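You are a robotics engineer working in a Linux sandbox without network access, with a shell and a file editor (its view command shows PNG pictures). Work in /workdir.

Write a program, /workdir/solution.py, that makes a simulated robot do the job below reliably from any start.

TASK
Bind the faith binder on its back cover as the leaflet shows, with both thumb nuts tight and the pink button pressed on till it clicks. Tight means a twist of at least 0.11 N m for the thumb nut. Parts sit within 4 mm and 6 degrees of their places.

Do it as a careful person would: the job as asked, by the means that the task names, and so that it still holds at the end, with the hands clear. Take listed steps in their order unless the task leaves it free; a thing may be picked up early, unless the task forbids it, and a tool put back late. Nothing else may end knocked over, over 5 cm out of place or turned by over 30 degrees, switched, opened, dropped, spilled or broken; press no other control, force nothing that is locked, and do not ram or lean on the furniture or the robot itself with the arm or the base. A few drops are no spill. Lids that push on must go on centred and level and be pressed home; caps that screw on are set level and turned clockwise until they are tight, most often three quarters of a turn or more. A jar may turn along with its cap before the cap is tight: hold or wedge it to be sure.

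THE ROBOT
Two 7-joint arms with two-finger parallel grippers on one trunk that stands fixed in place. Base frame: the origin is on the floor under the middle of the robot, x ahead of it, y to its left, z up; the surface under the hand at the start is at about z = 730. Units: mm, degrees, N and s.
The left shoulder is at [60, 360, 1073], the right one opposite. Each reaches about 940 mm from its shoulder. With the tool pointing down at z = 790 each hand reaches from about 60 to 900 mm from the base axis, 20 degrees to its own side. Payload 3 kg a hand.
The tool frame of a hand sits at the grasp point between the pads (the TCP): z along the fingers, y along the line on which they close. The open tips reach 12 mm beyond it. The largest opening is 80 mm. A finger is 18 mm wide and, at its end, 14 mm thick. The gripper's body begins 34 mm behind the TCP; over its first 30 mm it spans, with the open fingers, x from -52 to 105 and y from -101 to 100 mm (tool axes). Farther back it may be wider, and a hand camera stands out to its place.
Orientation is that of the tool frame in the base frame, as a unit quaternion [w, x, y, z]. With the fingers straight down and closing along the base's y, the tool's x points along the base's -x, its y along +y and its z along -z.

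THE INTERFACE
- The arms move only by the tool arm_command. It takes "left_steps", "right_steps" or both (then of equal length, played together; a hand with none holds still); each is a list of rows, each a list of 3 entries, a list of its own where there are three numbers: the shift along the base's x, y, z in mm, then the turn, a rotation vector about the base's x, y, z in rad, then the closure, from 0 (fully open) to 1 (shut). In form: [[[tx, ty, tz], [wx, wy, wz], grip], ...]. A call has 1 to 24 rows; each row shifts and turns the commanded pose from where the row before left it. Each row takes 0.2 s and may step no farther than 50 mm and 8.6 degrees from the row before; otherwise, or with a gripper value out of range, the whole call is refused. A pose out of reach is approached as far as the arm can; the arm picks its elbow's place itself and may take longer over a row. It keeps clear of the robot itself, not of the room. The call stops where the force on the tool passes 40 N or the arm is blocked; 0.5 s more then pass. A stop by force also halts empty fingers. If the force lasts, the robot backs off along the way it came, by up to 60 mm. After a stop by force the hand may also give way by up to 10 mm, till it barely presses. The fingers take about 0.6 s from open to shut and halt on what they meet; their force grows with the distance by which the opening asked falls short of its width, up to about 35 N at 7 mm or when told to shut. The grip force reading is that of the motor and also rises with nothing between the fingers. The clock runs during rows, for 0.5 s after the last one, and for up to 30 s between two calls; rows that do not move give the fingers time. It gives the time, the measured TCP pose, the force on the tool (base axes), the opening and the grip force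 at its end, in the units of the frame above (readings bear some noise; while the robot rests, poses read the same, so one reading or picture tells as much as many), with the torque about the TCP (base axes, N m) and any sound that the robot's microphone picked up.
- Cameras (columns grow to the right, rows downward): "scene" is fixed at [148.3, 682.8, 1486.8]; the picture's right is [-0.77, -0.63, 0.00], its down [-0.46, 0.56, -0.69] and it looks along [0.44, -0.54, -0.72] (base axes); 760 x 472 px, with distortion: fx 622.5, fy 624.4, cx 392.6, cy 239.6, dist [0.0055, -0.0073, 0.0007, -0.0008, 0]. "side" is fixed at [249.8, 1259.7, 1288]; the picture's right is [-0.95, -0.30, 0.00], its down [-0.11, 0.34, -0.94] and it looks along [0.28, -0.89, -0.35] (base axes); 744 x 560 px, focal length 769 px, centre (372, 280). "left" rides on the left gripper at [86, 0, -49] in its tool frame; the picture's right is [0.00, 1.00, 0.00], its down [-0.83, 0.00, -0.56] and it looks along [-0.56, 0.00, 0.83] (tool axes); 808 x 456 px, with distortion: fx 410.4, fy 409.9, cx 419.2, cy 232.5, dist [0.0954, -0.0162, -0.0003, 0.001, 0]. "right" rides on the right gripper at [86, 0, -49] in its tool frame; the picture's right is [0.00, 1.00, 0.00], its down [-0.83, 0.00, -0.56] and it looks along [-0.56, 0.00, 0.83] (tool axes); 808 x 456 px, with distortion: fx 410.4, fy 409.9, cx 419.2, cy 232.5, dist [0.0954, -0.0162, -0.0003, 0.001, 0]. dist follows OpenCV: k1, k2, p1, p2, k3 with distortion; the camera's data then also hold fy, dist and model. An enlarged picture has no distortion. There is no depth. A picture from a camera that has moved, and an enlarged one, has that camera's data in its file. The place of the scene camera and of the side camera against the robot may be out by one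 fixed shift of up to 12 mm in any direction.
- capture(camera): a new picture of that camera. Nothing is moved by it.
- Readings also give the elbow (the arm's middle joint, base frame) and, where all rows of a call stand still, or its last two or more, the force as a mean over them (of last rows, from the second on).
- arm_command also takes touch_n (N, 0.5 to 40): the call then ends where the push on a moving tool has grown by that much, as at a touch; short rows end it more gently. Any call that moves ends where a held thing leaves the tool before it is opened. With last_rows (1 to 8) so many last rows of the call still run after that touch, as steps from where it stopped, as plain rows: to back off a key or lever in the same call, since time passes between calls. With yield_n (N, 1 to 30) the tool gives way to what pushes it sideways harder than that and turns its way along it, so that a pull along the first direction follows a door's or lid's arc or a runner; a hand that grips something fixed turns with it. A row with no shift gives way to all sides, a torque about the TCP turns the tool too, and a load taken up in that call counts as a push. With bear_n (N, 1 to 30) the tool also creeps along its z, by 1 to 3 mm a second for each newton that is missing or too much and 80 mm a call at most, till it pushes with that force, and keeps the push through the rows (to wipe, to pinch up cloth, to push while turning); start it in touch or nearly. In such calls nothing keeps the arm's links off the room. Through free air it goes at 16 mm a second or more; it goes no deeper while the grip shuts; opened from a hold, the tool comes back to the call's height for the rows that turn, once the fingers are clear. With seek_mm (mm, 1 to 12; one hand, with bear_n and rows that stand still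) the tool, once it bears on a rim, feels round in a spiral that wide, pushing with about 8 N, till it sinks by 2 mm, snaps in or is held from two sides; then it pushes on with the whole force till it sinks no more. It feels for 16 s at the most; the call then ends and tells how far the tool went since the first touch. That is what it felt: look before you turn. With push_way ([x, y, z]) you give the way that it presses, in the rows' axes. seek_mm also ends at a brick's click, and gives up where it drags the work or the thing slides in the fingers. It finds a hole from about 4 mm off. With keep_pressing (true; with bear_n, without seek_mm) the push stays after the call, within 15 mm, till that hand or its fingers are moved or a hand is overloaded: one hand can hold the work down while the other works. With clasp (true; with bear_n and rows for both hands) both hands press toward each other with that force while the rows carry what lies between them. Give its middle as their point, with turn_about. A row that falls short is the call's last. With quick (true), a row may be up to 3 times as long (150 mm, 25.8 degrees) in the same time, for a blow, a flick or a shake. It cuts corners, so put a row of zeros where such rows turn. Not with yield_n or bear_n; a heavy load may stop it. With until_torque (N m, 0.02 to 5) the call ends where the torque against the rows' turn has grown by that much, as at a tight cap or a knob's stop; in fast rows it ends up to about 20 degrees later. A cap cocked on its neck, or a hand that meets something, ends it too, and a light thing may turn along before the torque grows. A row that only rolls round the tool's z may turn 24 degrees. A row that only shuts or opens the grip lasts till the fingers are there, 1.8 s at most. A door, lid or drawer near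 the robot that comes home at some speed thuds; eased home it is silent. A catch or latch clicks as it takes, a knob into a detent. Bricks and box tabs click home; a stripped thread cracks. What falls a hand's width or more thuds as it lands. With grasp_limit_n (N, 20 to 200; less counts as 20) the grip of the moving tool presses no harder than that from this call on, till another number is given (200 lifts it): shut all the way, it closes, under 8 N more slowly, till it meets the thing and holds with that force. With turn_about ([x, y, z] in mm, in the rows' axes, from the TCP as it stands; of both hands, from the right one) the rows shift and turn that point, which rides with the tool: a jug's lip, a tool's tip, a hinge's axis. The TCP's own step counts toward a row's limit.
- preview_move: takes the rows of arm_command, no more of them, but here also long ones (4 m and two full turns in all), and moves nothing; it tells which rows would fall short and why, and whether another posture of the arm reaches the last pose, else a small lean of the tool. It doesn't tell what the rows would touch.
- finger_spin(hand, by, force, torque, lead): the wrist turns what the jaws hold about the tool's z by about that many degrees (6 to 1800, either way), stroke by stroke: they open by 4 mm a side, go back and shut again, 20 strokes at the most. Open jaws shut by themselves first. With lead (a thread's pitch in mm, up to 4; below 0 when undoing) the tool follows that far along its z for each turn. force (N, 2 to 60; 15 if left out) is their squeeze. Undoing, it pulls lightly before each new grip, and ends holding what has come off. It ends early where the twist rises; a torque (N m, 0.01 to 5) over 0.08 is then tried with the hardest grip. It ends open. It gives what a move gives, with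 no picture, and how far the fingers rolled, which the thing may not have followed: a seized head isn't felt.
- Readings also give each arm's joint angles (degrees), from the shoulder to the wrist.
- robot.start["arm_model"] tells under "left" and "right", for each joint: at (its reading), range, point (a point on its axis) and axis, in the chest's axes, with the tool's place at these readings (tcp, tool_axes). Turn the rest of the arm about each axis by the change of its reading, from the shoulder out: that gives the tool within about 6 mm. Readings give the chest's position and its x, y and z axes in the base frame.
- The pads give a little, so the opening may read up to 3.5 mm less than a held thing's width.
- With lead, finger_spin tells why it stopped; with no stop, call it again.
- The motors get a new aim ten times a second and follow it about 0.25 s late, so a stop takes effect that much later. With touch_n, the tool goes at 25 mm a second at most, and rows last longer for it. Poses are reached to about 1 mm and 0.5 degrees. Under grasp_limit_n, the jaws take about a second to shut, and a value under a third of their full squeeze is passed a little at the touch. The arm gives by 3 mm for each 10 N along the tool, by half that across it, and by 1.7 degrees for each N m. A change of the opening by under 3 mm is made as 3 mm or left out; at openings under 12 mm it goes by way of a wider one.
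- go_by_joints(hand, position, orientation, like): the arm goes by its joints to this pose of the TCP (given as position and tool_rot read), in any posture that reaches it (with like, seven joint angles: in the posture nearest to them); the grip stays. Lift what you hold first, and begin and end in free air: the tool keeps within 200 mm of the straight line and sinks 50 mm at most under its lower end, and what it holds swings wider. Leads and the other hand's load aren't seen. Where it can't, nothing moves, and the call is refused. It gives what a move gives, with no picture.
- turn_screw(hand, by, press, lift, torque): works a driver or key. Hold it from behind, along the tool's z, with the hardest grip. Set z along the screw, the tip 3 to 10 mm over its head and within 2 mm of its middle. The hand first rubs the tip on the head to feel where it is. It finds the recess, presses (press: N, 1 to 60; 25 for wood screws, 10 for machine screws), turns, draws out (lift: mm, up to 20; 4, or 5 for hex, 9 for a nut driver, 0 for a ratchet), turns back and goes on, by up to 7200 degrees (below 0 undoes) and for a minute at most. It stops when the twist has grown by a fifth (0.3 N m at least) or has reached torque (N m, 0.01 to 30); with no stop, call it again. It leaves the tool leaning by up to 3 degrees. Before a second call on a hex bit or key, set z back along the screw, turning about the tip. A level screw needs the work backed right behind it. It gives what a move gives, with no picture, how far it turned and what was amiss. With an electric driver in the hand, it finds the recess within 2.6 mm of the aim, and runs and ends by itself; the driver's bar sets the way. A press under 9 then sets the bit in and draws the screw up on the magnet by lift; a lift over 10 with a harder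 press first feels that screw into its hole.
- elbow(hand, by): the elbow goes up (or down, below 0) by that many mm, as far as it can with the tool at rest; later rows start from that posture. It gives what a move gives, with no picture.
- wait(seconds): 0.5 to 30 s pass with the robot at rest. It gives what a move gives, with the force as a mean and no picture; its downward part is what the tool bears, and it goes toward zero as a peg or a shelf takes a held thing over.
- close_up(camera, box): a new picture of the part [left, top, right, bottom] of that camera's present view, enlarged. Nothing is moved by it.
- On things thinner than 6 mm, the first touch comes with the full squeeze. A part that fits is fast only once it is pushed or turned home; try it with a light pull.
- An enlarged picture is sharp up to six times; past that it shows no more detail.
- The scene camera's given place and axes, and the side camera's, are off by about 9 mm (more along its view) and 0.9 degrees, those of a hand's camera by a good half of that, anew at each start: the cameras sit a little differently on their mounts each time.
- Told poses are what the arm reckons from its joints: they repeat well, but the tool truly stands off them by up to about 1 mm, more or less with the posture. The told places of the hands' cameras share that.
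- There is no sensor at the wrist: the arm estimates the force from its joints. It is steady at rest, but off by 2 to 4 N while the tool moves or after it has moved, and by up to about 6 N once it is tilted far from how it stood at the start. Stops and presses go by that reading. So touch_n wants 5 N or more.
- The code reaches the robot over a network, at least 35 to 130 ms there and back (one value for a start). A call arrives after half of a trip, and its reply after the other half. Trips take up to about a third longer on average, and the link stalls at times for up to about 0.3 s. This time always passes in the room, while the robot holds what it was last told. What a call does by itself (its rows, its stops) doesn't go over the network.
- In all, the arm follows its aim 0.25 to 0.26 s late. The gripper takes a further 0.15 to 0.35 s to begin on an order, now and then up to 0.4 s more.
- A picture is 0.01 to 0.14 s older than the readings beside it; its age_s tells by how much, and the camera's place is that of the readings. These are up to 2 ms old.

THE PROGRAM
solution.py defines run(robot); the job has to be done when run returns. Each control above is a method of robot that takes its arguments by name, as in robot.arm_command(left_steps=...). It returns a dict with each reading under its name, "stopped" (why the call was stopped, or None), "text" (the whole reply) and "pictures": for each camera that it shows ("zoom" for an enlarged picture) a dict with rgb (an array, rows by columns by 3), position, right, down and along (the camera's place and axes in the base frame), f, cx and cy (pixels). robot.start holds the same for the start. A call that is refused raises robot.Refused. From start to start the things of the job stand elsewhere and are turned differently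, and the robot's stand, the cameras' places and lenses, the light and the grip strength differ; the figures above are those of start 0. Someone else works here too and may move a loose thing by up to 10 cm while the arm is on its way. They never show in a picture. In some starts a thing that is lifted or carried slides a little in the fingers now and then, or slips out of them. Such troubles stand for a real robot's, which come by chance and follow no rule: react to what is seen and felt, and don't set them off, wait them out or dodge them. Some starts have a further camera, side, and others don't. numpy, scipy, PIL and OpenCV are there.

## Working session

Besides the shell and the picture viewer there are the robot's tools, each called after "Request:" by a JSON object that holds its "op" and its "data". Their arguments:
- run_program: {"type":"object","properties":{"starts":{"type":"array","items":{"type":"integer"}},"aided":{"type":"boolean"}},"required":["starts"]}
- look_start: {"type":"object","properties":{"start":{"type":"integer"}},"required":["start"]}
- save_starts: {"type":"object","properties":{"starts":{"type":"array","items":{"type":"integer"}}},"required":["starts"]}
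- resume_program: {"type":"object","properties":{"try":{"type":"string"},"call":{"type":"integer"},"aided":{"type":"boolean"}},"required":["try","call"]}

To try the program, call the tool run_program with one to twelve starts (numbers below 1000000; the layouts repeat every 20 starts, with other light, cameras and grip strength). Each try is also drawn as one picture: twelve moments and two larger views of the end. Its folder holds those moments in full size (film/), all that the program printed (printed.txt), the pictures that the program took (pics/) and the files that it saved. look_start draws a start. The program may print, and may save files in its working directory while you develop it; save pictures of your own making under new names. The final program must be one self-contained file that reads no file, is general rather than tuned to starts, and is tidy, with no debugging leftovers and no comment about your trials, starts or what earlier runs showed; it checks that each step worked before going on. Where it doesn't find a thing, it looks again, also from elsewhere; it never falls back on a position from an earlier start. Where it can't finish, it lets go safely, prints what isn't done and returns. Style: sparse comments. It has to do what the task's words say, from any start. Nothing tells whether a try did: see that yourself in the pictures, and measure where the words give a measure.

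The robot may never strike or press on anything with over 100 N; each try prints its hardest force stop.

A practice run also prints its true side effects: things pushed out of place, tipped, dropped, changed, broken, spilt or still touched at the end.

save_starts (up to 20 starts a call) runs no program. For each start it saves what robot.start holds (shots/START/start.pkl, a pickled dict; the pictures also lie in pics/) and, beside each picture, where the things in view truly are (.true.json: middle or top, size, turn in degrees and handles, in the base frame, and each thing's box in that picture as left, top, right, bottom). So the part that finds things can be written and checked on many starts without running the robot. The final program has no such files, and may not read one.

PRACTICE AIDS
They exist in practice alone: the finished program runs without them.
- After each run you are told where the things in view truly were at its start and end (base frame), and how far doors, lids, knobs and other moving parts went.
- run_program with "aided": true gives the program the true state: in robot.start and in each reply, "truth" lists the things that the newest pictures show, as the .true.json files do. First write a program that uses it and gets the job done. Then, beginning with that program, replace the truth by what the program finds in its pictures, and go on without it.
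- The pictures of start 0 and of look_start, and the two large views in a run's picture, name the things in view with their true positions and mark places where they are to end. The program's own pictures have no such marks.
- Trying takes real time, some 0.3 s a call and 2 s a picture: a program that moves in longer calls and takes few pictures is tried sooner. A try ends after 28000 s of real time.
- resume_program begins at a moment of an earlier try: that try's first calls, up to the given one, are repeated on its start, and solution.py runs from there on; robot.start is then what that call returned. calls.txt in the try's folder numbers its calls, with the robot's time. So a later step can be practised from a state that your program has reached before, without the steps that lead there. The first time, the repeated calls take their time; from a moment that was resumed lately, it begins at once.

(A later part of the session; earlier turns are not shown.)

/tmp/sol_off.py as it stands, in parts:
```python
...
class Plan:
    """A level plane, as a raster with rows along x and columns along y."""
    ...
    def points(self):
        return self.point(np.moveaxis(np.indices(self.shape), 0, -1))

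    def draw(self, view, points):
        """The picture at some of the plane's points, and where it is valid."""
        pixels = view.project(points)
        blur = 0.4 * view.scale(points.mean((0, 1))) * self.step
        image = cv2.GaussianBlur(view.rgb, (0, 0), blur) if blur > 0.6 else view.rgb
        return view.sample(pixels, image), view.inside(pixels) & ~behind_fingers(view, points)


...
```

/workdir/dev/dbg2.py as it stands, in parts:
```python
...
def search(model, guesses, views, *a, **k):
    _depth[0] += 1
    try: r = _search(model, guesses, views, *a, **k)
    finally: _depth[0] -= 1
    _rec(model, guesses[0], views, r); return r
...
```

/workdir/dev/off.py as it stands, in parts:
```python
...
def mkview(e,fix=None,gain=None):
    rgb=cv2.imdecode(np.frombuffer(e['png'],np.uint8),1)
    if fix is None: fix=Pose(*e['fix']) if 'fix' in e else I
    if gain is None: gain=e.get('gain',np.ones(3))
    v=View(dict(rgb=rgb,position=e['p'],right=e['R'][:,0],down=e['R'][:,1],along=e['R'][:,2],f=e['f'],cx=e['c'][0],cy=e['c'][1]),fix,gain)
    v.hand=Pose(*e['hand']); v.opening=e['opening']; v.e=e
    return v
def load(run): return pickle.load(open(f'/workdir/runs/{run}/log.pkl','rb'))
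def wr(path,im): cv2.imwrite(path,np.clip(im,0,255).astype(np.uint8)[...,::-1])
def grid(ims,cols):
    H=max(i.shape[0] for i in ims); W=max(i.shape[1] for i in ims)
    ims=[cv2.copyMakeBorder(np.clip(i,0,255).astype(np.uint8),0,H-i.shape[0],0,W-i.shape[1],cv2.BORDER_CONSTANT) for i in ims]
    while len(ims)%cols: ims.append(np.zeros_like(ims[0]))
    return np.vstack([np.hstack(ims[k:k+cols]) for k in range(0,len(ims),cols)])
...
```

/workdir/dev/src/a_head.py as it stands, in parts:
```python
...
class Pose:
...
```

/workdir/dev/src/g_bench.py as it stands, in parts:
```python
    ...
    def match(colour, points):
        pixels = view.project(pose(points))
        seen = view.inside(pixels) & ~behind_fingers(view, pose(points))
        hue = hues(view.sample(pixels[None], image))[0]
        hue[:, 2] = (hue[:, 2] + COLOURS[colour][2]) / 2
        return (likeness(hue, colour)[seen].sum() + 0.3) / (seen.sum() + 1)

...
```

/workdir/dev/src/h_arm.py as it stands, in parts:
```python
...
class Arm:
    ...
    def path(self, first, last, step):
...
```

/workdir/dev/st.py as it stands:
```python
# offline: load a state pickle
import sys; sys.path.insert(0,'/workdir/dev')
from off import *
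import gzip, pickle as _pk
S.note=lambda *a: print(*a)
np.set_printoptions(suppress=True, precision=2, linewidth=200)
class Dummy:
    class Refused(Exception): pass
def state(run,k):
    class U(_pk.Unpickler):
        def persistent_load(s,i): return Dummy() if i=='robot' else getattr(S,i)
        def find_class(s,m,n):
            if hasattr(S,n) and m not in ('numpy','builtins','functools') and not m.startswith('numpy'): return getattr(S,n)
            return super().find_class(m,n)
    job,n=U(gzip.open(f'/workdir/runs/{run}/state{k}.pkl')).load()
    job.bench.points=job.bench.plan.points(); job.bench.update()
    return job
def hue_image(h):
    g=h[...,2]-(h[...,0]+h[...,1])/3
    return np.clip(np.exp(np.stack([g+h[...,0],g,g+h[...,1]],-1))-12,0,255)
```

```bash
cd /workdir && grep -E "^(41[5-9]|42[0-4]) " runs/032_start267/joints.txt; sed -n 416,424p runs/032_start267/calls.txt; grep -l "pop" runs/*/notes.txt; grep -h "pop" runs/*/notes.txt | head; cat > solution.py <<'E'
import numpy as np
def show(tag, r):
    print(tag, r['clock'], r['right_position'], r['right_tool_rot'], 'F', r['right_wrist_force'], 'T', r['right_wrist_torque'], 'w', r['right_width'], r['right_gripper_force'], r.get('heard'), r['stopped'] if 'stopped' in r else '')
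Z=[0,0,0]
def run(robot):
    show('start', robot.start)
    r=robot.arm_command(right_steps=[[Z,Z,1.0]]*12, bear_n=28); show('b28', r); print(r['text'])
    r=robot.arm_command(right_steps=[[Z,Z,1.0]]*10, bear_n=4); show('b4', r)
    r=robot.wait(seconds=1); show('wait', r)
    r=robot.arm_command(right_steps=[[Z,Z,1.0]]); show('still', r)
    r=robot.arm_command(right_steps=[[Z,Z,1-33/80]]); show('open', r)
    r=robot.wait(seconds=1); show('wait', r)
E
```

```text
416 arm_c r 593 20 827 | -180 1 0 | q 37 38 -2 102 3 42 33 | e 267 -207 1274 | w 22.8
417 arm_c r 593 20 824 | -180 1 0 | q 37 38 -2 102 3 41 33 | e 269 -206 1272 | w 22.8
418 arm_c r 594 20 821 | -180 1 0 | q 37 38 -2 102 3 41 33 | e 270 -205 1270 | w 22.8
419 arm_c r 594 20 813 | -180 1 0 | q 37 39 -2 102 3 40 33 | e 272 -204 1266 | w 22.8
420 arm_c r 595 20 808 | -180 1 -1 | q 36 40 -1 102 3 39 32 | e 274 -204 1264 | w 22.4
421 arm_c r 594 19 810 | -180 2 0 | q 36 40 -2 101 3 40 33 | e 274 -204 1264 | w 22.4
422 arm_c r 594 18 810 | -180 2 0 | q 36 40 -2 101 3 40 33 | e 274 -204 1264 | w 32.0
423 arm_c r 593 20 839 | 180 0 0 | q 38 36 -2 103 2 41 34 | e 262 -209 1281 | w 32.6
416 907.7 s arm_command
417 908.9 s arm_command
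418 909.9 s arm_command
419 911.4 s arm_command
420 914.4 s arm_command
421 917.0 s arm_command
422 918.2 s arm_command
423 919.9 s arm_command
424 920.0 s close_up
runs/023_start46/notes.txt
runs/032_start267/notes.txt
[809|p223]    < arm_command {'heard': 'pop'}
[941|p265]    < arm_command {'heard': 'pop'}
[1012|p287]    < arm_command {'heard': 'pop'}
[422|p114]    < arm_command {'heard': 'pop'}
```

Request:
{"op": "resume_program", "data": {"try": "032_start267", "call": 419}}

```text
start 267: the program ran to its end; ended at 922 s after 6 calls; force stops 0; side effects: fb front is still touched; fb button is still touched; picture: runs/033_start267/film.png
truly, at the start (base frame, mm): green album page middle [778.0, -352.0, 744.0], turned 96.0 degrees; wooden spacer middle [452.0, 98.0, 735.0], turned -60.0 degrees; wooden spacer middle [529.0, -291.0, 743.0], turned -164.0 degrees; yellow album page middle [727.0, 200.0, 744.0], turned -90.0 degrees; wooden spacer middle [449.0, -116.0, 735.0], turned 175.0 degrees; wooden spacer middle [522.0, 49.0, 743.0], turned 128.0 degrees; rainbow album page middle [823.0, 370.0, 744.0], turned -105.0 degrees; wooden spacer middle [498.0, -190.0, 743.0], turned 116.0 degrees; wooden spacer middle [482.0, -288.0, 735.0], turned -114.0 degrees; striped album page middle [727.0, -136.0, 744.0], turned -90.0 degrees; wooden spacer middle [498.0, -147.0, 743.0], turned -101.0 degrees; wooden spacer middle [506.0, -41.0, 743.0], turned 107.0 degrees; front cover middle [552.0, 363.0, 745.0], turned 104.0 degrees; thumb nut middle [573.0, 194.0, 744.0], turned -15.0 degrees; thumb nut middle [510.0, 214.0, 744.0], turned -166.0 degrees; pink cover button middle [403.0, -138.0, 735.0], turned 85.0 degrees
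truly, at the end (base frame, mm): green album page middle [635.0, 33.0, 748.0], turned -90.0 degrees; wooden spacer middle [675.0, 78.0, 763.0], turned -30.0 degrees; wooden spacer middle [675.0, 79.0, 790.0], turned 180.0 degrees; yellow album page middle [636.0, 33.0, 761.0], turned -90.0 degrees; wooden spacer middle [595.0, 79.0, 763.0], turned -139.0 degrees; wooden spacer middle [675.0, 79.0, 750.0], turned 99.0 degrees; rainbow album page middle [635.0, 33.0, 774.0], turned -90.0 degrees; wooden spacer middle [595.0, 79.0, 775.0], turned 102.0 degrees; wooden spacer middle [595.0, 79.0, 788.0], turned -122.0 degrees; striped album page middle [635.0, 33.0, 787.0], turned -90.0 degrees; wooden spacer middle [675.0, 79.0, 776.0], turned -119.0 degrees; wooden spacer middle [595.0, 78.0, 750.0], turned 37.0 degrees; front cover middle [634.0, 31.0, 801.0], turned -91.0 degrees; thumb nut middle [675.0, 79.0, 805.0], turned 45.0 degrees; thumb nut middle [595.0, 79.0, 805.0], turned -136.0 degrees; pink cover button middle [589.0, 23.0, 806.0], turned 57.0 degrees
start 911.4 [593.6, 19.7, 812.8] [-0.011, -0.002, 1.0, 0.001] F [-1.0, -1.0, 3.6] T [0.0, -0.22, 0.15] w 22.8 26.1 None None
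b28 914.4 [594.6, 19.7, 808.4] [-0.009, -0.004, 1.0, 0.007] F [-7.0, -7.8, 29.0] T [0.12, -0.19, 0.17] w 22.4 26.3 snap None
clock: 914.4
left_position: [539.1, 409.9, 1020.3]
left_tool_rot: [0.0, 0.0, 1.0, -0.001]
left_wrist_force: [0.3, 2.1, -0.6]
left_mean force: [0.26, 2.13, -0.43]
left_wrist_torque: [-0.13, 0.16, -0.11]
left_width: 34.3
left_gripper_force: 0.0
left_joint angles: [0.5, -7.5, -6.4, 135.3, -0.9, 52.2, -5.3]
left_elbow: [99.9, 368.9, 1397.1]
right_position: [594.6, 19.7, 808.4]
right_tool_rot: [-0.009, -0.004, 1.0, 0.007]
right_wrist_force: [-7.0, -7.8, 29.0]
right_mean force: [-7.39, -7.19, 24.61]
right_wrist_torque: [0.12, -0.19, 0.17]
right_width: 22.4
right_gripper_force: 26.3
right_joint angles: [36.5, 39.7, -1.4, 101.6, 3.3, 39.2, 32.4]
right_elbow: [274.1, -203.9, 1264.0]
right joints allow a turn about the tool's z of: [110.0, -270.0]
chest position: [-0.6, -0.2, 1073.1]
chest axes: [[1.0, 0.0, 0.0007], [0.0, 1.0, 0.0002], [-0.0007, -0.0002, 1.0]]
heard: snap
b4 917.0 [594.0, 19.2, 809.6] [-0.014, -0.003, 1.0, 0.003] F [0.2, 0.1, 3.4] T [0.01, -0.22, 0.06] w 22.4 26.0 None None
wait 918.6 [593.8, 19.2, 809.6] [-0.014, -0.003, 1.0, 0.003] F [-0.1, -0.3, 3.6] T [0.02, -0.21, 0.05] w 22.4 26.5 None None
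still 919.4 [593.8, 19.2, 809.6] [-0.015, -0.003, 1.0, 0.003] F [-0.2, -0.2, 3.5] T [0.01, -0.21, 0.04] w 22.4 25.9 None None
open 920.6 [594.0, 18.5, 809.5] [-0.014, -0.003, 1.0, 0.003] F [-0.6, -2.0, 4.4] T [0.01, -0.13, 0.03] w 33.0 0.1 pop None
wait 922.2 [594.0, 18.5, 809.5] [-0.014, -0.003, 1.0, 0.002] F [-0.6, -2.1, 4.5] T [0.0, -0.13, 0.04] w 33.0 0.1 None None
```

```bash
cd /workdir; cat > solution.py <<'E'
import numpy as np
def show(robot, tag, r):
    print(tag, r['clock'], r['right_position'], r['right_tool_rot'], 'F', r['right_wrist_force'], 'w', r['right_width'], r.get('heard'), r['stopped'] if 'stopped' in r else '')
    p = robot.close_up(camera='right', box=[290, 250, 560, 402])
    for t in p.get('truth', []):
        if 'button' in t['name'] or 'front' in t['name']: print('    ', {k: v for k, v in t.items() if 'box' not in k})
    robot.close_up(camera='scene', box=[300, 180, 480, 292])
Z=[0,0,0]
def run(robot):
    show(robot, 'start', robot.start)
    r=robot.arm_command(right_steps=[[Z,Z,1.0]]*12, bear_n=28); show(robot, 'b28', r)
    r=robot.arm_command(right_steps=[[Z,Z,1.0]]*10, bear_n=4); show(robot, 'b4', r)
    r=robot.arm_command(right_steps=[[Z,Z,1-33/80]]); show(robot, 'open', r)
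E
```

```text
(no output)
```

Request:
{"op": "resume_program", "data": {"try": "032_start267", "call": 419, "aided": true}}

```text
start 267: the program ran to its end; ended at 920 s after 11 calls; force stops 0; side effects: fb front is still touched; picture: runs/034_start267/film.png
truly, at the start (base frame, mm): green album page middle [778.0, -352.0, 744.0], turned 96.0 degrees; wooden spacer middle [452.0, 98.0, 735.0], turned -60.0 degrees; wooden spacer middle [529.0, -291.0, 743.0], turned -164.0 degrees; yellow album page middle [727.0, 200.0, 744.0], turned -90.0 degrees; wooden spacer middle [449.0, -116.0, 735.0], turned 175.0 degrees; wooden spacer middle [522.0, 49.0, 743.0], turned 128.0 degrees; rainbow album page middle [823.0, 370.0, 744.0], turned -105.0 degrees; wooden spacer middle [498.0, -190.0, 743.0], turned 116.0 degrees; wooden spacer middle [482.0, -288.0, 735.0], turned -114.0 degrees; striped album page middle [727.0, -136.0, 744.0], turned -90.0 degrees; wooden spacer middle [498.0, -147.0, 743.0], turned -101.0 degrees; wooden spacer middle [506.0, -41.0, 743.0], turned 107.0 degrees; front cover middle [552.0, 363.0, 745.0], turned 104.0 degrees; thumb nut middle [573.0, 194.0, 744.0], turned -15.0 degrees; thumb nut middle [510.0, 214.0, 744.0], turned -166.0 degrees; pink cover button middle [403.0, -138.0, 735.0], turned 85.0 degrees
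truly, at the end (base frame, mm): green album page middle [635.0, 33.0, 748.0], turned -90.0 degrees; wooden spacer middle [675.0, 78.0, 763.0], turned -30.0 degrees; wooden spacer middle [676.0, 79.0, 789.0], turned -180.0 degrees; yellow album page middle [636.0, 33.0, 761.0], turned -90.0 degrees; wooden spacer middle [595.0, 79.0, 763.0], turned -139.0 degrees; wooden spacer middle [675.0, 79.0, 750.0], turned 99.0 degrees; rainbow album page middle [635.0, 33.0, 774.0], turned -90.0 degrees; wooden spacer middle [595.0, 79.0, 776.0], turned 102.0 degrees; wooden spacer middle [596.0, 79.0, 788.0], turned -122.0 degrees; striped album page middle [636.0, 33.0, 787.0], turned -90.0 degrees; wooden spacer middle [675.0, 79.0, 776.0], turned -119.0 degrees; wooden spacer middle [595.0, 78.0, 750.0], turned 37.0 degrees; front cover middle [634.0, 31.0, 801.0], turned -91.0 degrees; thumb nut middle [675.0, 79.0, 805.0], turned 45.0 degrees; thumb nut middle [595.0, 79.0, 805.0], turned -136.0 degrees; pink cover button middle [594.0, 20.0, 804.0], turned 71.0 degrees
start 911.4 [593.6, 19.7, 812.8] [-0.011, -0.002, 1.0, 0.001] F [-1.0, -1.0, 3.6] w 22.8 None None
     {'name': 'front cover', 'centre': [633.0, 31.0, 801.0], 'size': [120.0, 156.0, 14.0], 'yaw': -91.0, 'tilt': 1, 'foot_top_z': [792.0, 810.0]}
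     {'name': 'pink cover button', 'centre': [593.0, 20.0, 804.0], 'size': [24.0, 24.0, 10.0], 'yaw': 70.0, 'tilt': 1, 'foot_top_z': [798.0, 809.0]}
b28 914.6 [594.9, 19.6, 808.6] [-0.01, -0.004, 1.0, 0.006] F [-6.2, -7.1, 26.9] w 22.4 snap None
     {'name': 'front cover', 'centre': [634.0, 31.0, 800.0], 'size': [120.0, 156.0, 14.0], 'yaw': -91.0, 'tilt': 2, 'foot_top_z': [790.0, 810.0]}
     {'name': 'pink cover button', 'centre': [594.0, 20.0, 801.0], 'size': [24.0, 24.0, 10.0], 'yaw': 71.0, 'tilt': 2, 'foot_top_z': [796.0, 807.0]}
b4 917.5 [594.6, 19.5, 809.3] [-0.014, -0.002, 1.0, 0.003] F [0.1, -0.2, 4.1] w 22.4 None None
     {'name': 'front cover', 'centre': [634.0, 31.0, 801.0], 'size': [120.0, 156.0, 14.0], 'yaw': -91.0, 'tilt': 1, 'foot_top_z': [792.0, 809.0]}
     {'name': 'pink cover button', 'centre': [594.0, 20.0, 802.0], 'size': [24.0, 24.0, 10.0], 'yaw': 70.0, 'tilt': 1, 'foot_top_z': [797.0, 808.0]}
open 919.4 [594.6, 19.5, 809.7] [-0.013, -0.003, 1.0, 0.002] F [-0.3, -0.2, 0.4] w 33.3 pop None
     {'name': 'front cover', 'centre': [634.0, 31.0, 801.0], 'size': [120.0, 156.0, 14.0], 'yaw': -91.0, 'tilt': 1, 'foot_top_z': [793.0, 809.0]}
     {'name': 'pink cover button', 'centre': [594.0, 20.0, 804.0], 'size': [24.0, 24.0, 10.0], 'yaw': 71.0, 'tilt': 1, 'foot_top_z': [798.0, 809.0]}
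```

```bash
cd /workdir && cat > solution.py <<'E'
import numpy as np
def show(robot, tag, r):
    p = robot.close_up(camera='right', box=[270, 250, 570, 420])
    t = [(t['centre'], t['tilt']) for t in p.get('truth', []) if 'button' in t['name'] or 'front' in t['name']]
    print(tag, r['right_position'], 'F', r['right_wrist_force'], 'w', r['right_width'], r.get('heard'), str(r.get('stopped'))[:20], t)
Z=[0,0,0]
def run(robot):
    g=1-33/80
    r=robot.arm_command(right_steps=[[Z,Z,g]]); show(robot, 'open', r)
    r=robot.arm_command(right_steps=[[[0,0,10],Z,g]]*2); show(robot, 'up', r)
    r=robot.arm_command(right_steps=[[Z,Z,1.0]]); show(robot, 'shut', r)
    r=robot.arm_command(right_steps=[[[0,0,-3],Z,1.0]]*6, touch_n=7); show(robot, 'touch', r)
    for f in (12, 18, 24, 30):
        r=robot.arm_command(right_steps=[[Z,Z,1.0]]*12, bear_n=f); show(robot, f'b{f}', r)
    r=robot.arm_command(right_steps=[[Z,Z,1.0]]*10, bear_n=4); show(robot, 'b4', r)
    r=robot.arm_command(right_steps=[[[0,0,10],Z,1.0]]*2); show(robot, 'up', r)
    r=robot.wait(seconds=5); show(robot, 'wait', r)
E
```

```text
(no output)
```

Request:
{"op": "resume_program", "data": {"try": "032_start267", "call": 419, "aided": true}}

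```text
start 267: the program ran to its end; ended at 939 s after 22 calls; force stops 0; side effects: none; picture: runs/035_start267/film.png
truly, at the start (base frame, mm): green album page middle [778.0, -352.0, 744.0], turned 96.0 degrees; wooden spacer middle [452.0, 98.0, 735.0], turned -60.0 degrees; wooden spacer middle [529.0, -291.0, 743.0], turned -164.0 degrees; yellow album page middle [727.0, 200.0, 744.0], turned -90.0 degrees; wooden spacer middle [449.0, -116.0, 735.0], turned 175.0 degrees; wooden spacer middle [522.0, 49.0, 743.0], turned 128.0 degrees; rainbow album page middle [823.0, 370.0, 744.0], turned -105.0 degrees; wooden spacer middle [498.0, -190.0, 743.0], turned 116.0 degrees; wooden spacer middle [482.0, -288.0, 735.0], turned -114.0 degrees; striped album page middle [727.0, -136.0, 744.0], turned -90.0 degrees; wooden spacer middle [498.0, -147.0, 743.0], turned -101.0 degrees; wooden spacer middle [506.0, -41.0, 743.0], turned 107.0 degrees; front cover middle [552.0, 363.0, 745.0], turned 104.0 degrees; thumb nut middle [573.0, 194.0, 744.0], turned -15.0 degrees; thumb nut middle [510.0, 214.0, 744.0], turned -166.0 degrees; pink cover button middle [403.0, -138.0, 735.0], turned 85.0 degrees
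truly, at the end (base frame, mm): green album page middle [636.0, 33.0, 748.0], turned -90.0 degrees; wooden spacer middle [675.0, 78.0, 763.0], turned -30.0 degrees; wooden spacer middle [676.0, 79.0, 789.0], turned 180.0 degrees; yellow album page middle [636.0, 34.0, 761.0], turned -90.0 degrees; wooden spacer middle [595.0, 79.0, 763.0], turned -139.0 degrees; wooden spacer middle [675.0, 79.0, 750.0], turned 99.0 degrees; rainbow album page middle [635.0, 33.0, 774.0], turned -90.0 degrees; wooden spacer middle [595.0, 79.0, 776.0], turned 101.0 degrees; wooden spacer middle [596.0, 79.0, 789.0], turned -122.0 degrees; striped album page middle [636.0, 33.0, 787.0], turned -90.0 degrees; wooden spacer middle [675.0, 79.0, 776.0], turned -119.0 degrees; wooden spacer middle [595.0, 78.0, 750.0], turned 37.0 degrees; front cover middle [635.0, 31.0, 801.0], turned -91.0 degrees; thumb nut middle [675.0, 79.0, 805.0], turned 45.0 degrees; thumb nut middle [595.0, 79.0, 805.0], turned -135.0 degrees; pink cover button middle [595.0, 20.0, 803.0], turned 71.0 degrees
open [593.3, 19.5, 811.3] F [-0.1, -0.6, 0.3] w 32.6 None None [([634.0, 31.0, 801.0], 0), ([594.0, 20.0, 804.0], 0)]
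up [593.2, 19.4, 831.6] F [-1.0, 0.6, 0.2] w 32.6 None None [([634.0, 31.0, 801.0], 0), ([594.0, 20.0, 804.0], 0)]
shut [593.3, 19.4, 831.5] F [-1.1, 0.5, 0.4] w 0.0 None None [([634.0, 31.0, 801.0], 0), ([594.0, 20.0, 804.0], 0)]
touch [593.8, 19.6, 821.4] F [-0.8, -0.4, 1.9] w 0.0 None stopped in row 6 (ri [([634.0, 31.0, 801.0], 1), ([594.0, 20.0, 804.0], 0)]
b12 [594.4, 20.0, 819.8] F [-3.1, -2.4, 13.0] w 0.0 None None [([634.0, 31.0, 800.0], 1), ([594.0, 20.0, 802.0], 1)]
b18 [594.7, 19.5, 818.9] F [-1.8, -4.2, 18.4] w 0.0 snap None [([635.0, 31.0, 800.0], 2), ([595.0, 20.0, 801.0], 1)]
b24 [595.4, 19.6, 818.5] F [-3.6, -5.8, 24.2] w 0.0 None None [([636.0, 31.0, 800.0], 2), ([596.0, 20.0, 801.0], 1)]
b30 [596.1, 19.7, 818.3] F [-5.6, -7.6, 29.9] w 0.0 None None [([636.0, 32.0, 800.0], 2), ([596.0, 20.0, 801.0], 1)]
b4 [593.9, 19.7, 820.0] F [0.7, -0.6, 4.2] w 0.0 None None [([635.0, 31.0, 801.0], 1), ([594.0, 20.0, 802.0], 1)]
up [593.6, 19.4, 837.5] F [0.0, -1.1, 0.5] w 0.0 None None [([635.0, 31.0, 801.0], 0), ([595.0, 20.0, 803.0], 0)]
wait [593.6, 19.4, 837.5] F [-0.2, -1.1, 0.4] w 0.0 None None [([635.0, 31.0, 801.0], 0), ([595.0, 20.0, 803.0], 0)]
```

```bash
cd /workdir
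cat > /tmp/stat.py <<'E'
import sys,re; sys.path.insert(0,'/workdir/dev')
from st import *
rows={}
for run in sorted(glob.glob('/workdir/runs/02[456]_*')+glob.glob('/workdir/runs/032_*')):
    run=run.split('/')[-1]
    job=state(run,0)
    s=run+' '
    for a in job.arms:
        m=a.mount; s+=f" | {np.round(m.p)} ang {np.degrees(np.arctan2(-m.R[0,2],m.R[2,2])):.0f} f {a.lens['f']:.0f} {a.lens['rgb'].shape[1::-1]}"
    print(s)
    cur=None;k=0
    for l in open(f'/workdir/runs/{run}/notes.txt'):
        m=re.search(r'hover (\w+) ([a-z ]+) \[',l)
        if m: cur=m.group(2);k=0
        if 'in hand' in l and ('page' in cur or 'cover' in cur):
            v=[np.array(x.split(),float) for x in re.findall(r'\[([-\d. e+]+)\]',l)]
            rows.setdefault((cur,min(k,1)),[]).append(np.r_[v[1],v[2],float(l.split()[-2])]);k+=1
for k,v in sorted(rows.items()):
    v=np.array(v); print(k,len(v),'med',np.median(v,0)[:6],'p90 dev',np.percentile(np.abs(v-np.median(v,0)),90,axis=0)[:6],'edge-fit share',round((v[:,6]<1).mean(),2))
E
python3 /tmp/stat.py
```

```text
024_start41  | [ 99.   4. -56.] ang 34 f 410 (808, 456) | [ 82.   3. -40.] ang 34 f 410 (808, 456)
024_start42  | [ 85.   5. -51.] ang 34 f 410 (808, 456) | [ 87.  -2. -53.] ang 34 f 410 (808, 456)
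024_start43  | [ 87.  -6. -56.] ang 34 f 410 (808, 456) | [ 93.  -5. -47.] ang 34 f 410 (808, 456)
024_start44  | [ 95.  -0. -59.] ang 35 f 410 (808, 456) | [ 92.   7. -57.] ang 34 f 410 (808, 456)
024_start45  | [ 79.  -1. -51.] ang 34 f 410 (808, 456) | [ 82.   2. -45.] ang 34 f 410 (808, 456)
024_start47  | [ 87.   1. -48.] ang 34 f 410 (808, 456) | [ 91.   0. -57.] ang 35 f 410 (808, 456)
024_start48  | [ 90.   3. -54.] ang 34 f 410 (808, 456) | [ 84.  -0. -43.] ang 34 f 410 (808, 456)
024_start49  | [ 94.   4. -59.] ang 34 f 410 (808, 456) | [ 80.  -3. -41.] ang 34 f 410 (808, 456)
025_start50  | [ 84.   4. -48.] ang 34 f 410 (808, 456) | [ 82.   1. -50.] ang 34 f 410 (808, 456)
025_start51  | [ 88.  -3. -48.] ang 34 f 410 (808, 456) | [ 84.  -3. -45.] ang 34 f 410 (808, 456)
025_start53  | [ 83.   2. -45.] ang 35 f 410 (808, 456) | [ 81.   6. -41.] ang 34 f 410 (808, 456)
025_start54  | [ 90.   2. -53.] ang 33 f 410 (808, 456) | [ 88.  -5. -50.] ang 35 f 410 (808, 456)
025_start55  | [ 92.   2. -53.] ang 34 f 410 (808, 456) | [ 84.  -1. -49.] ang 34 f 410 (808, 456)
025_start56  | [ 92.   5. -60.] ang 34 f 410 (808, 456) | [ 84.   1. -44.] ang 35 f 410 (808, 456)
026_start57  | [ 85.  -0. -50.] ang 34 f 410 (808, 456) | [ 79.  -3. -43.] ang 34 f 410 (808, 456)
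026_start58  | [ 90.   1. -46.] ang 35 f 410 (808, 456) | [ 93.  -0. -56.] ang 34 f 410 (808, 456)
026_start59  | [ 91.   0. -51.] ang 35 f 410 (808, 456) | [ 93.  -5. -50.] ang 34 f 410 (808, 456)
026_start65  | [ 90.  11. -45.] ang 34 f 410 (808, 456) | [ 93.  -0. -53.] ang 34 f 410 (808, 456)
026_start66  | [ 76.  -4. -45.] ang 34 f 410 (808, 456) | [ 84.  -2. -59.] ang 34 f 410 (808, 456)
026_start68  | [ 81.  -3. -42.] ang 34 f 410 (808, 456) | [ 78.  -2. -47.] ang 34 f 410 (808, 456)
032_start244  | [ 74.   1. -28.] ang 35 f 410 (808, 456) | [ 83.  -1. -54.] ang 34 f 410 (808, 456)
032_start267  | [ 89.  -0. -55.] ang 34 f 410 (808, 456) | [ 83.  -1. -49.] ang 34 f 410 (808, 456)
('front cover', 0) 27 med [ 0.18  0.13 -0.34 -0.1   0.    0.  ] p90 dev [1.08 1.52 2.68 1.78 1.56 0.38] edge-fit share 0.37
('front cover', 1) 21 med [ 0.01  0.   -0.03  0.    0.1   0.  ] p90 dev [0.04 0.07 0.15 0.1  0.3  0.  ] edge-fit share 0.19
('green page', 0) 21 med [-0.09 -0.73 -0.31  0.    0.    0.  ] p90 dev [0.75 0.82 0.5  0.1  0.3  0.2 ] edge-fit share 0.0
('green page', 1) 21 med [0. 0. 0. 0. 0. 0.] p90 dev [0.03 0.03 0.02 0.   0.   0.  ] edge-fit share 0.0
('rainbow page', 0) 21 med [ 0.02  0.06 -0.27  0.    0.    0.  ] p90 dev [1.17 0.89 0.41 0.1  0.2  0.2 ] edge-fit share 0.0
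('rainbow page', 1) 21 med [0.01 0.   0.   0.   0.   0.  ] p90 dev [0.03 0.05 0.09 0.1  0.2  0.1 ] edge-fit share 0.0
('striped page', 0) 21 med [ 0.11 -0.34 -0.19  0.    0.    0.1 ] p90 dev [0.49 1.49 0.39 0.2  0.2  0.2 ] edge-fit share 0.0
('striped page', 1) 21 med [0. 0. 0. 0. 0. 0.] p90 dev [0.05 0.01 0.07 0.   0.3  0.  ] edge-fit share 0.0
('yellow page', 0) 21 med [-0.26  0.   -0.26  0.   -0.1   0.  ] p90 dev [0.86 0.85 0.57 0.1  0.2  0.2 ] edge-fit share 0.0
('yellow page', 1) 23 med [0.01 0.   0.   0.   0.   0.  ] p90 dev [0.15 0.05 0.41 0.   1.5  0.08] edge-fit share 0.0
```

```bash
cd /workdir && cat > dev/cov.py <<'E'
# collects hover / in-hand pictures of the front cover from logged runs
import sys,re; sys.path.insert(0,'/workdir/dev')
from st import *
def cases(pattern=('02[3456]_*','032_*')):
    out=[]
    for run in sorted(sum((glob.glob('/workdir/runs/'+p) for p in pattern),[])):
        run=run.split('/')[-1]; D=load(run); cur=None
        for l in open(f'/workdir/runs/{run}/notes.txt'):
            p=re.match(r'\[\d+\|p(-?\d+)\]',l)
            if not p: continue
            p=int(p.group(1))
            m=re.search(r'hover (\w+) ([a-z ]+) \[',l)
            if m:
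                cur=None
                if m.group(2)=='front cover':
                    f=[f for f in D['fits'] if p in f['views']][-1]
                    cur=dict(run=run,hover=D['log'][p],pose=Pose(*f['pose']),hand=[]); out.append(cur)
            if 'in hand' in l and cur:
                v=[np.array(x.split(),float) for x in re.findall(r'\[([-\d. e+]+)\]',l)]
                cur['hand'].append(dict(e=D['log'][p],p=v[0],dp=v[1],dr=v[2],score=float(l.split()[-2])))
    return [c for c in out if c['hand']]
if __name__=='__main__':
    C=cases(); pickle.dump(C,open('/workdir/dev/cov.pkl','wb'))
    for c in C:
        print(c['run'],*[f"| {h['p']} {h['dp']} {h['dr']} {h['score']}" for h in c['hand'][:2]],len(c['hand']))
    ims=[]
    for c in C[:2]:
        v=mkview(c['hover']); pl=Plan((-66,-84),(66,84),0.2,0.0); im,ok=pl.draw(v,c['pose'](pl.points())); ims.append(im[::-1,::-1])
        col=np.median(im[:,100:740].mean(-1),axis=1); k=np.argmin((col-ndimage.uniform_filter1d(col,25))[400:560])+400; print('crease x',-66+k*.2, np.round(col[k-6:k+7]))
    wr('/tmp/a.png',grid(ims,2))
E
python3 dev/cov.py
```

```text
023_start40 | [ 11.84 -11.64  13.63] [-0.4  -1.15 -0.32] [-0.  -0.2  0.1] 2.42 | [ 11.84 -11.65  13.6 ] [-0.   -0.01 -0.03] [-0.  -0.1  0. ] 2.32 2
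023_start46 | [ 12.29 -12.12  12.71] [-0.16 -1.13 -0.37] [ 0.1 -0.1 -0. ] 1.62 | [ 12.28 -12.11  12.63] [-0.    0.01 -0.08] [ 0.  -0.1  0. ] 1.73 2
023_start52 | [ 13.69 -11.49  15.08] [ 1.19 -0.75 -0.22] [ 0.1  0.2 -0. ] 2.23 | [ 13.76 -11.52  14.94] [ 0.07 -0.03 -0.14] [0.1 0.4 0. ] 1.78 2
024_start41 | [ 11.86 -12.03  13.05] [-0.62  1.6  -0.31] [-0.1 -0.1  0. ] 3.78 | [ 11.87 -12.02  13.02] [ 0.01  0.01 -0.03] [-0.   0.2 -0. ] 3.78 2
024_start42 | [ 12.28 -12.14  13.04] [ 0.1   0.26 -0.34] [-0.1 -0.1 -0. ] 0.8 | [ 12.3  -12.16  13.06] [ 0.02 -0.02  0.02] [0.  0.1 0. ] 0.93 2
024_start43 | [ 11.19 -11.93  14.07] [ 0.22  0.03 -0.43] [-0.1  0.1  0. ] 1.97 | [ 11.17 -11.93  14.18] [-0.02 -0.    0.12] [-0.1  0.1 -0. ] 1.65 2
024_start44 | [ 11.72 -11.4   12.3 ] [-0.2   0.55 -0.34] [-0.1 -0.1 -0.1] 1.58 | [ 11.75 -11.41  12.25] [ 0.03 -0.   -0.05] [0.1 0.2 0. ] 1.75 2
024_start45 | [ 10.71 -12.25  15.61] [-0.62 -0.36  1.38] [-1.2  0.7 -0.3] 0.15 1
024_start45 | [ 12.59 -12.38  12.96] [ 0.28  0.03 -1.45] [ 0.7 -0.2  0.2] 0.18 1
024_start45 | [ 18.83 -29.05  -5.63] [  6.49 -16.66 -20.07] [ 3.5  8.6 -5.1] 0.08 1
024_start45 | [ 12.32 -12.31  13.37] [ 0.45 -0.16 -1.13] [-0.1 -0.1  0.1] 0.22 1
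024_start45 | [ 15.18 -15.41   6.66] [ 3.19 -3.81 -6.89] [2.7 2.1 0.5] 0.12 1
024_start45 | [ 12.6  -12.13  12.99] [-0.03 -0.5  -1.26] [ 0.3 -0.8  0.3] 0.23 1
024_start45 | [ 10.13 -12.25  17.65] [ 0.33  0.27 -0.32] [-0.   0.  -0.1] 0.55 | [ 10.28 -12.35  17.05] [ 0.15 -0.11 -0.6 ] [ 0.2 -0.4  0.1] 0.45 2
024_start47 | [ 11.91 -11.82  17.03] [-0.76  0.13  3.77] [-0.1 -4.2 -0.1] 1.3 | [ 11.92 -11.82  17.04] [ 0.01 -0.    0.01] [0. 0. 0.] 2.23 2
024_start49 | [ 11.87 -11.63  12.69] [ 0.75  1.6  -0.2 ] [-0.   0.1  0.2] 2.5 | [ 11.88 -11.63  12.66] [ 0.01  0.   -0.03] [ 0.   0.1 -0. ] 2.18 2
025_start50 | [ 12.26 -11.78  13.85] [-0.35  0.16 -0.26] [-0.1 -0.1  0. ] 1.0 | [ 12.25 -11.77  13.84] [-0.    0.01 -0.01] [ 0. -0.  0.] 1.0 2
025_start51 | [ 11.83 -11.68  12.5 ] [-1.1   0.57 -0.29] [-0.2 -0.2 -0.1] 1.0 | [ 11.83 -11.71  12.64] [ 0.   -0.03  0.14] [-0.1  0.1  0. ] 1.0 2
025_start53 | [ 13.3  -11.37  13.87] [1.1  0.47 0.13] [-0. -0.  0.] 1.0 | [ 13.31 -11.36  13.84] [ 0.01  0.01 -0.03] [-0.   0.2 -0. ] 1.0 2
025_start54 | [ 11.72 -12.47  13.34] [-0.61 -0.76 -0.45] [0.1 0.  0. ] 1.0 | [ 11.71 -12.47  13.31] [-0.01  0.   -0.03] [-0. -0. -0.] 1.0 2
025_start55 | [ 12.   -12.05  14.25] [-0.05 -0.39 -0.28] [ 0.3  0.  -0. ] 1.0 | [ 12.02 -12.04  14.21] [ 0.01  0.   -0.04] [ 0.  -0.1  0. ] 1.0 2
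025_start56 | [ 10.92 -11.4   14.46] [-0.26  1.4  -0.34] [-0.2 -0.  -0.1] 1.0 | [ 10.92 -11.39  14.47] [-0.    0.01  0.01] [ 0.  0. -0.] 1.0 2
026_start57 | [ 11.22 -12.3   17.9 ] [ 0.95 -0.34 -0.42] [ 0.1 -0.1 -0. ] 1.0 | [ 11.25 -12.29  17.78] [ 0.03  0.01 -0.12] [-0.  -0.1 -0. ] 1.0 2
026_start58 | [ 12.   -12.06  13.66] [-0.32 -0.57 -0.36] [-0.   0.1  0.1] 1.0 | [ 12.   -12.07  13.66] [ 0.01 -0.   -0.  ] [-0.   0.1 -0. ] 1.0 2
026_start59 | [ 12.46 -11.43  13.83] [ 0.33  1.54 -0.24] [-0.1 -0.  -0.1] 1.0 | [ 12.47 -11.44  13.84] [ 0.01 -0.01  0.01] [-0.  0.  0.] 1.0 2
026_start65 | [ 11.75 -11.28  13.38] [ 0.18  0.27 -0.44] [-0.1  0.   0.1] 1.0 | [ 11.74 -11.28  13.38] [-0.01  0.   -0.  ] [-0. -0.  0.] 1.0 2
026_start66 | [ 13.77 -11.62  12.55] [0.49 1.72 0.23] [-0.2  0.2 -0. ] 0.72 | [ 13.74 -11.54  12.55] [-0.03  0.07  0.  ] [0.1 0.1 0. ] 0.63 2
026_start68 | [ 12.41 -12.7   14.09] [ 0.55  0.97 -0.35] [ 0.   0.  -0.1] 1.0 | [ 12.43 -12.7   14.06] [ 0.01  0.   -0.03] [-0.   0.2 -0. ] 1.0 2
032_start244 | [ 13.15 -12.68  14.12] [ 0.62 -0.48  0.56] [-2.9 -1.2  0.8] 0.77 | [ 13.33 -13.13  14.08] [ 0.17 -0.45 -0.04] [1.6 2.1 0. ] 0.65 2
032_start267 | [ 11.16 -11.78  12.3 ] [-0.44 -0.27 -0.38] [ 0.2 -0.1 -0. ] 1.0 | [ 11.18 -11.78  12.21] [ 0.03 -0.   -0.09] [-0.1  0.4 -0. ] 1.0 2
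crease x 38.0 [113. 114. 113. 106.  93.  83.  79.  88. 100. 113. 114. 114. 113.]
crease x 38.0 [104. 104. 103.  98.  88.  79.  76.  80.  91.  99. 103. 103. 103.]
```

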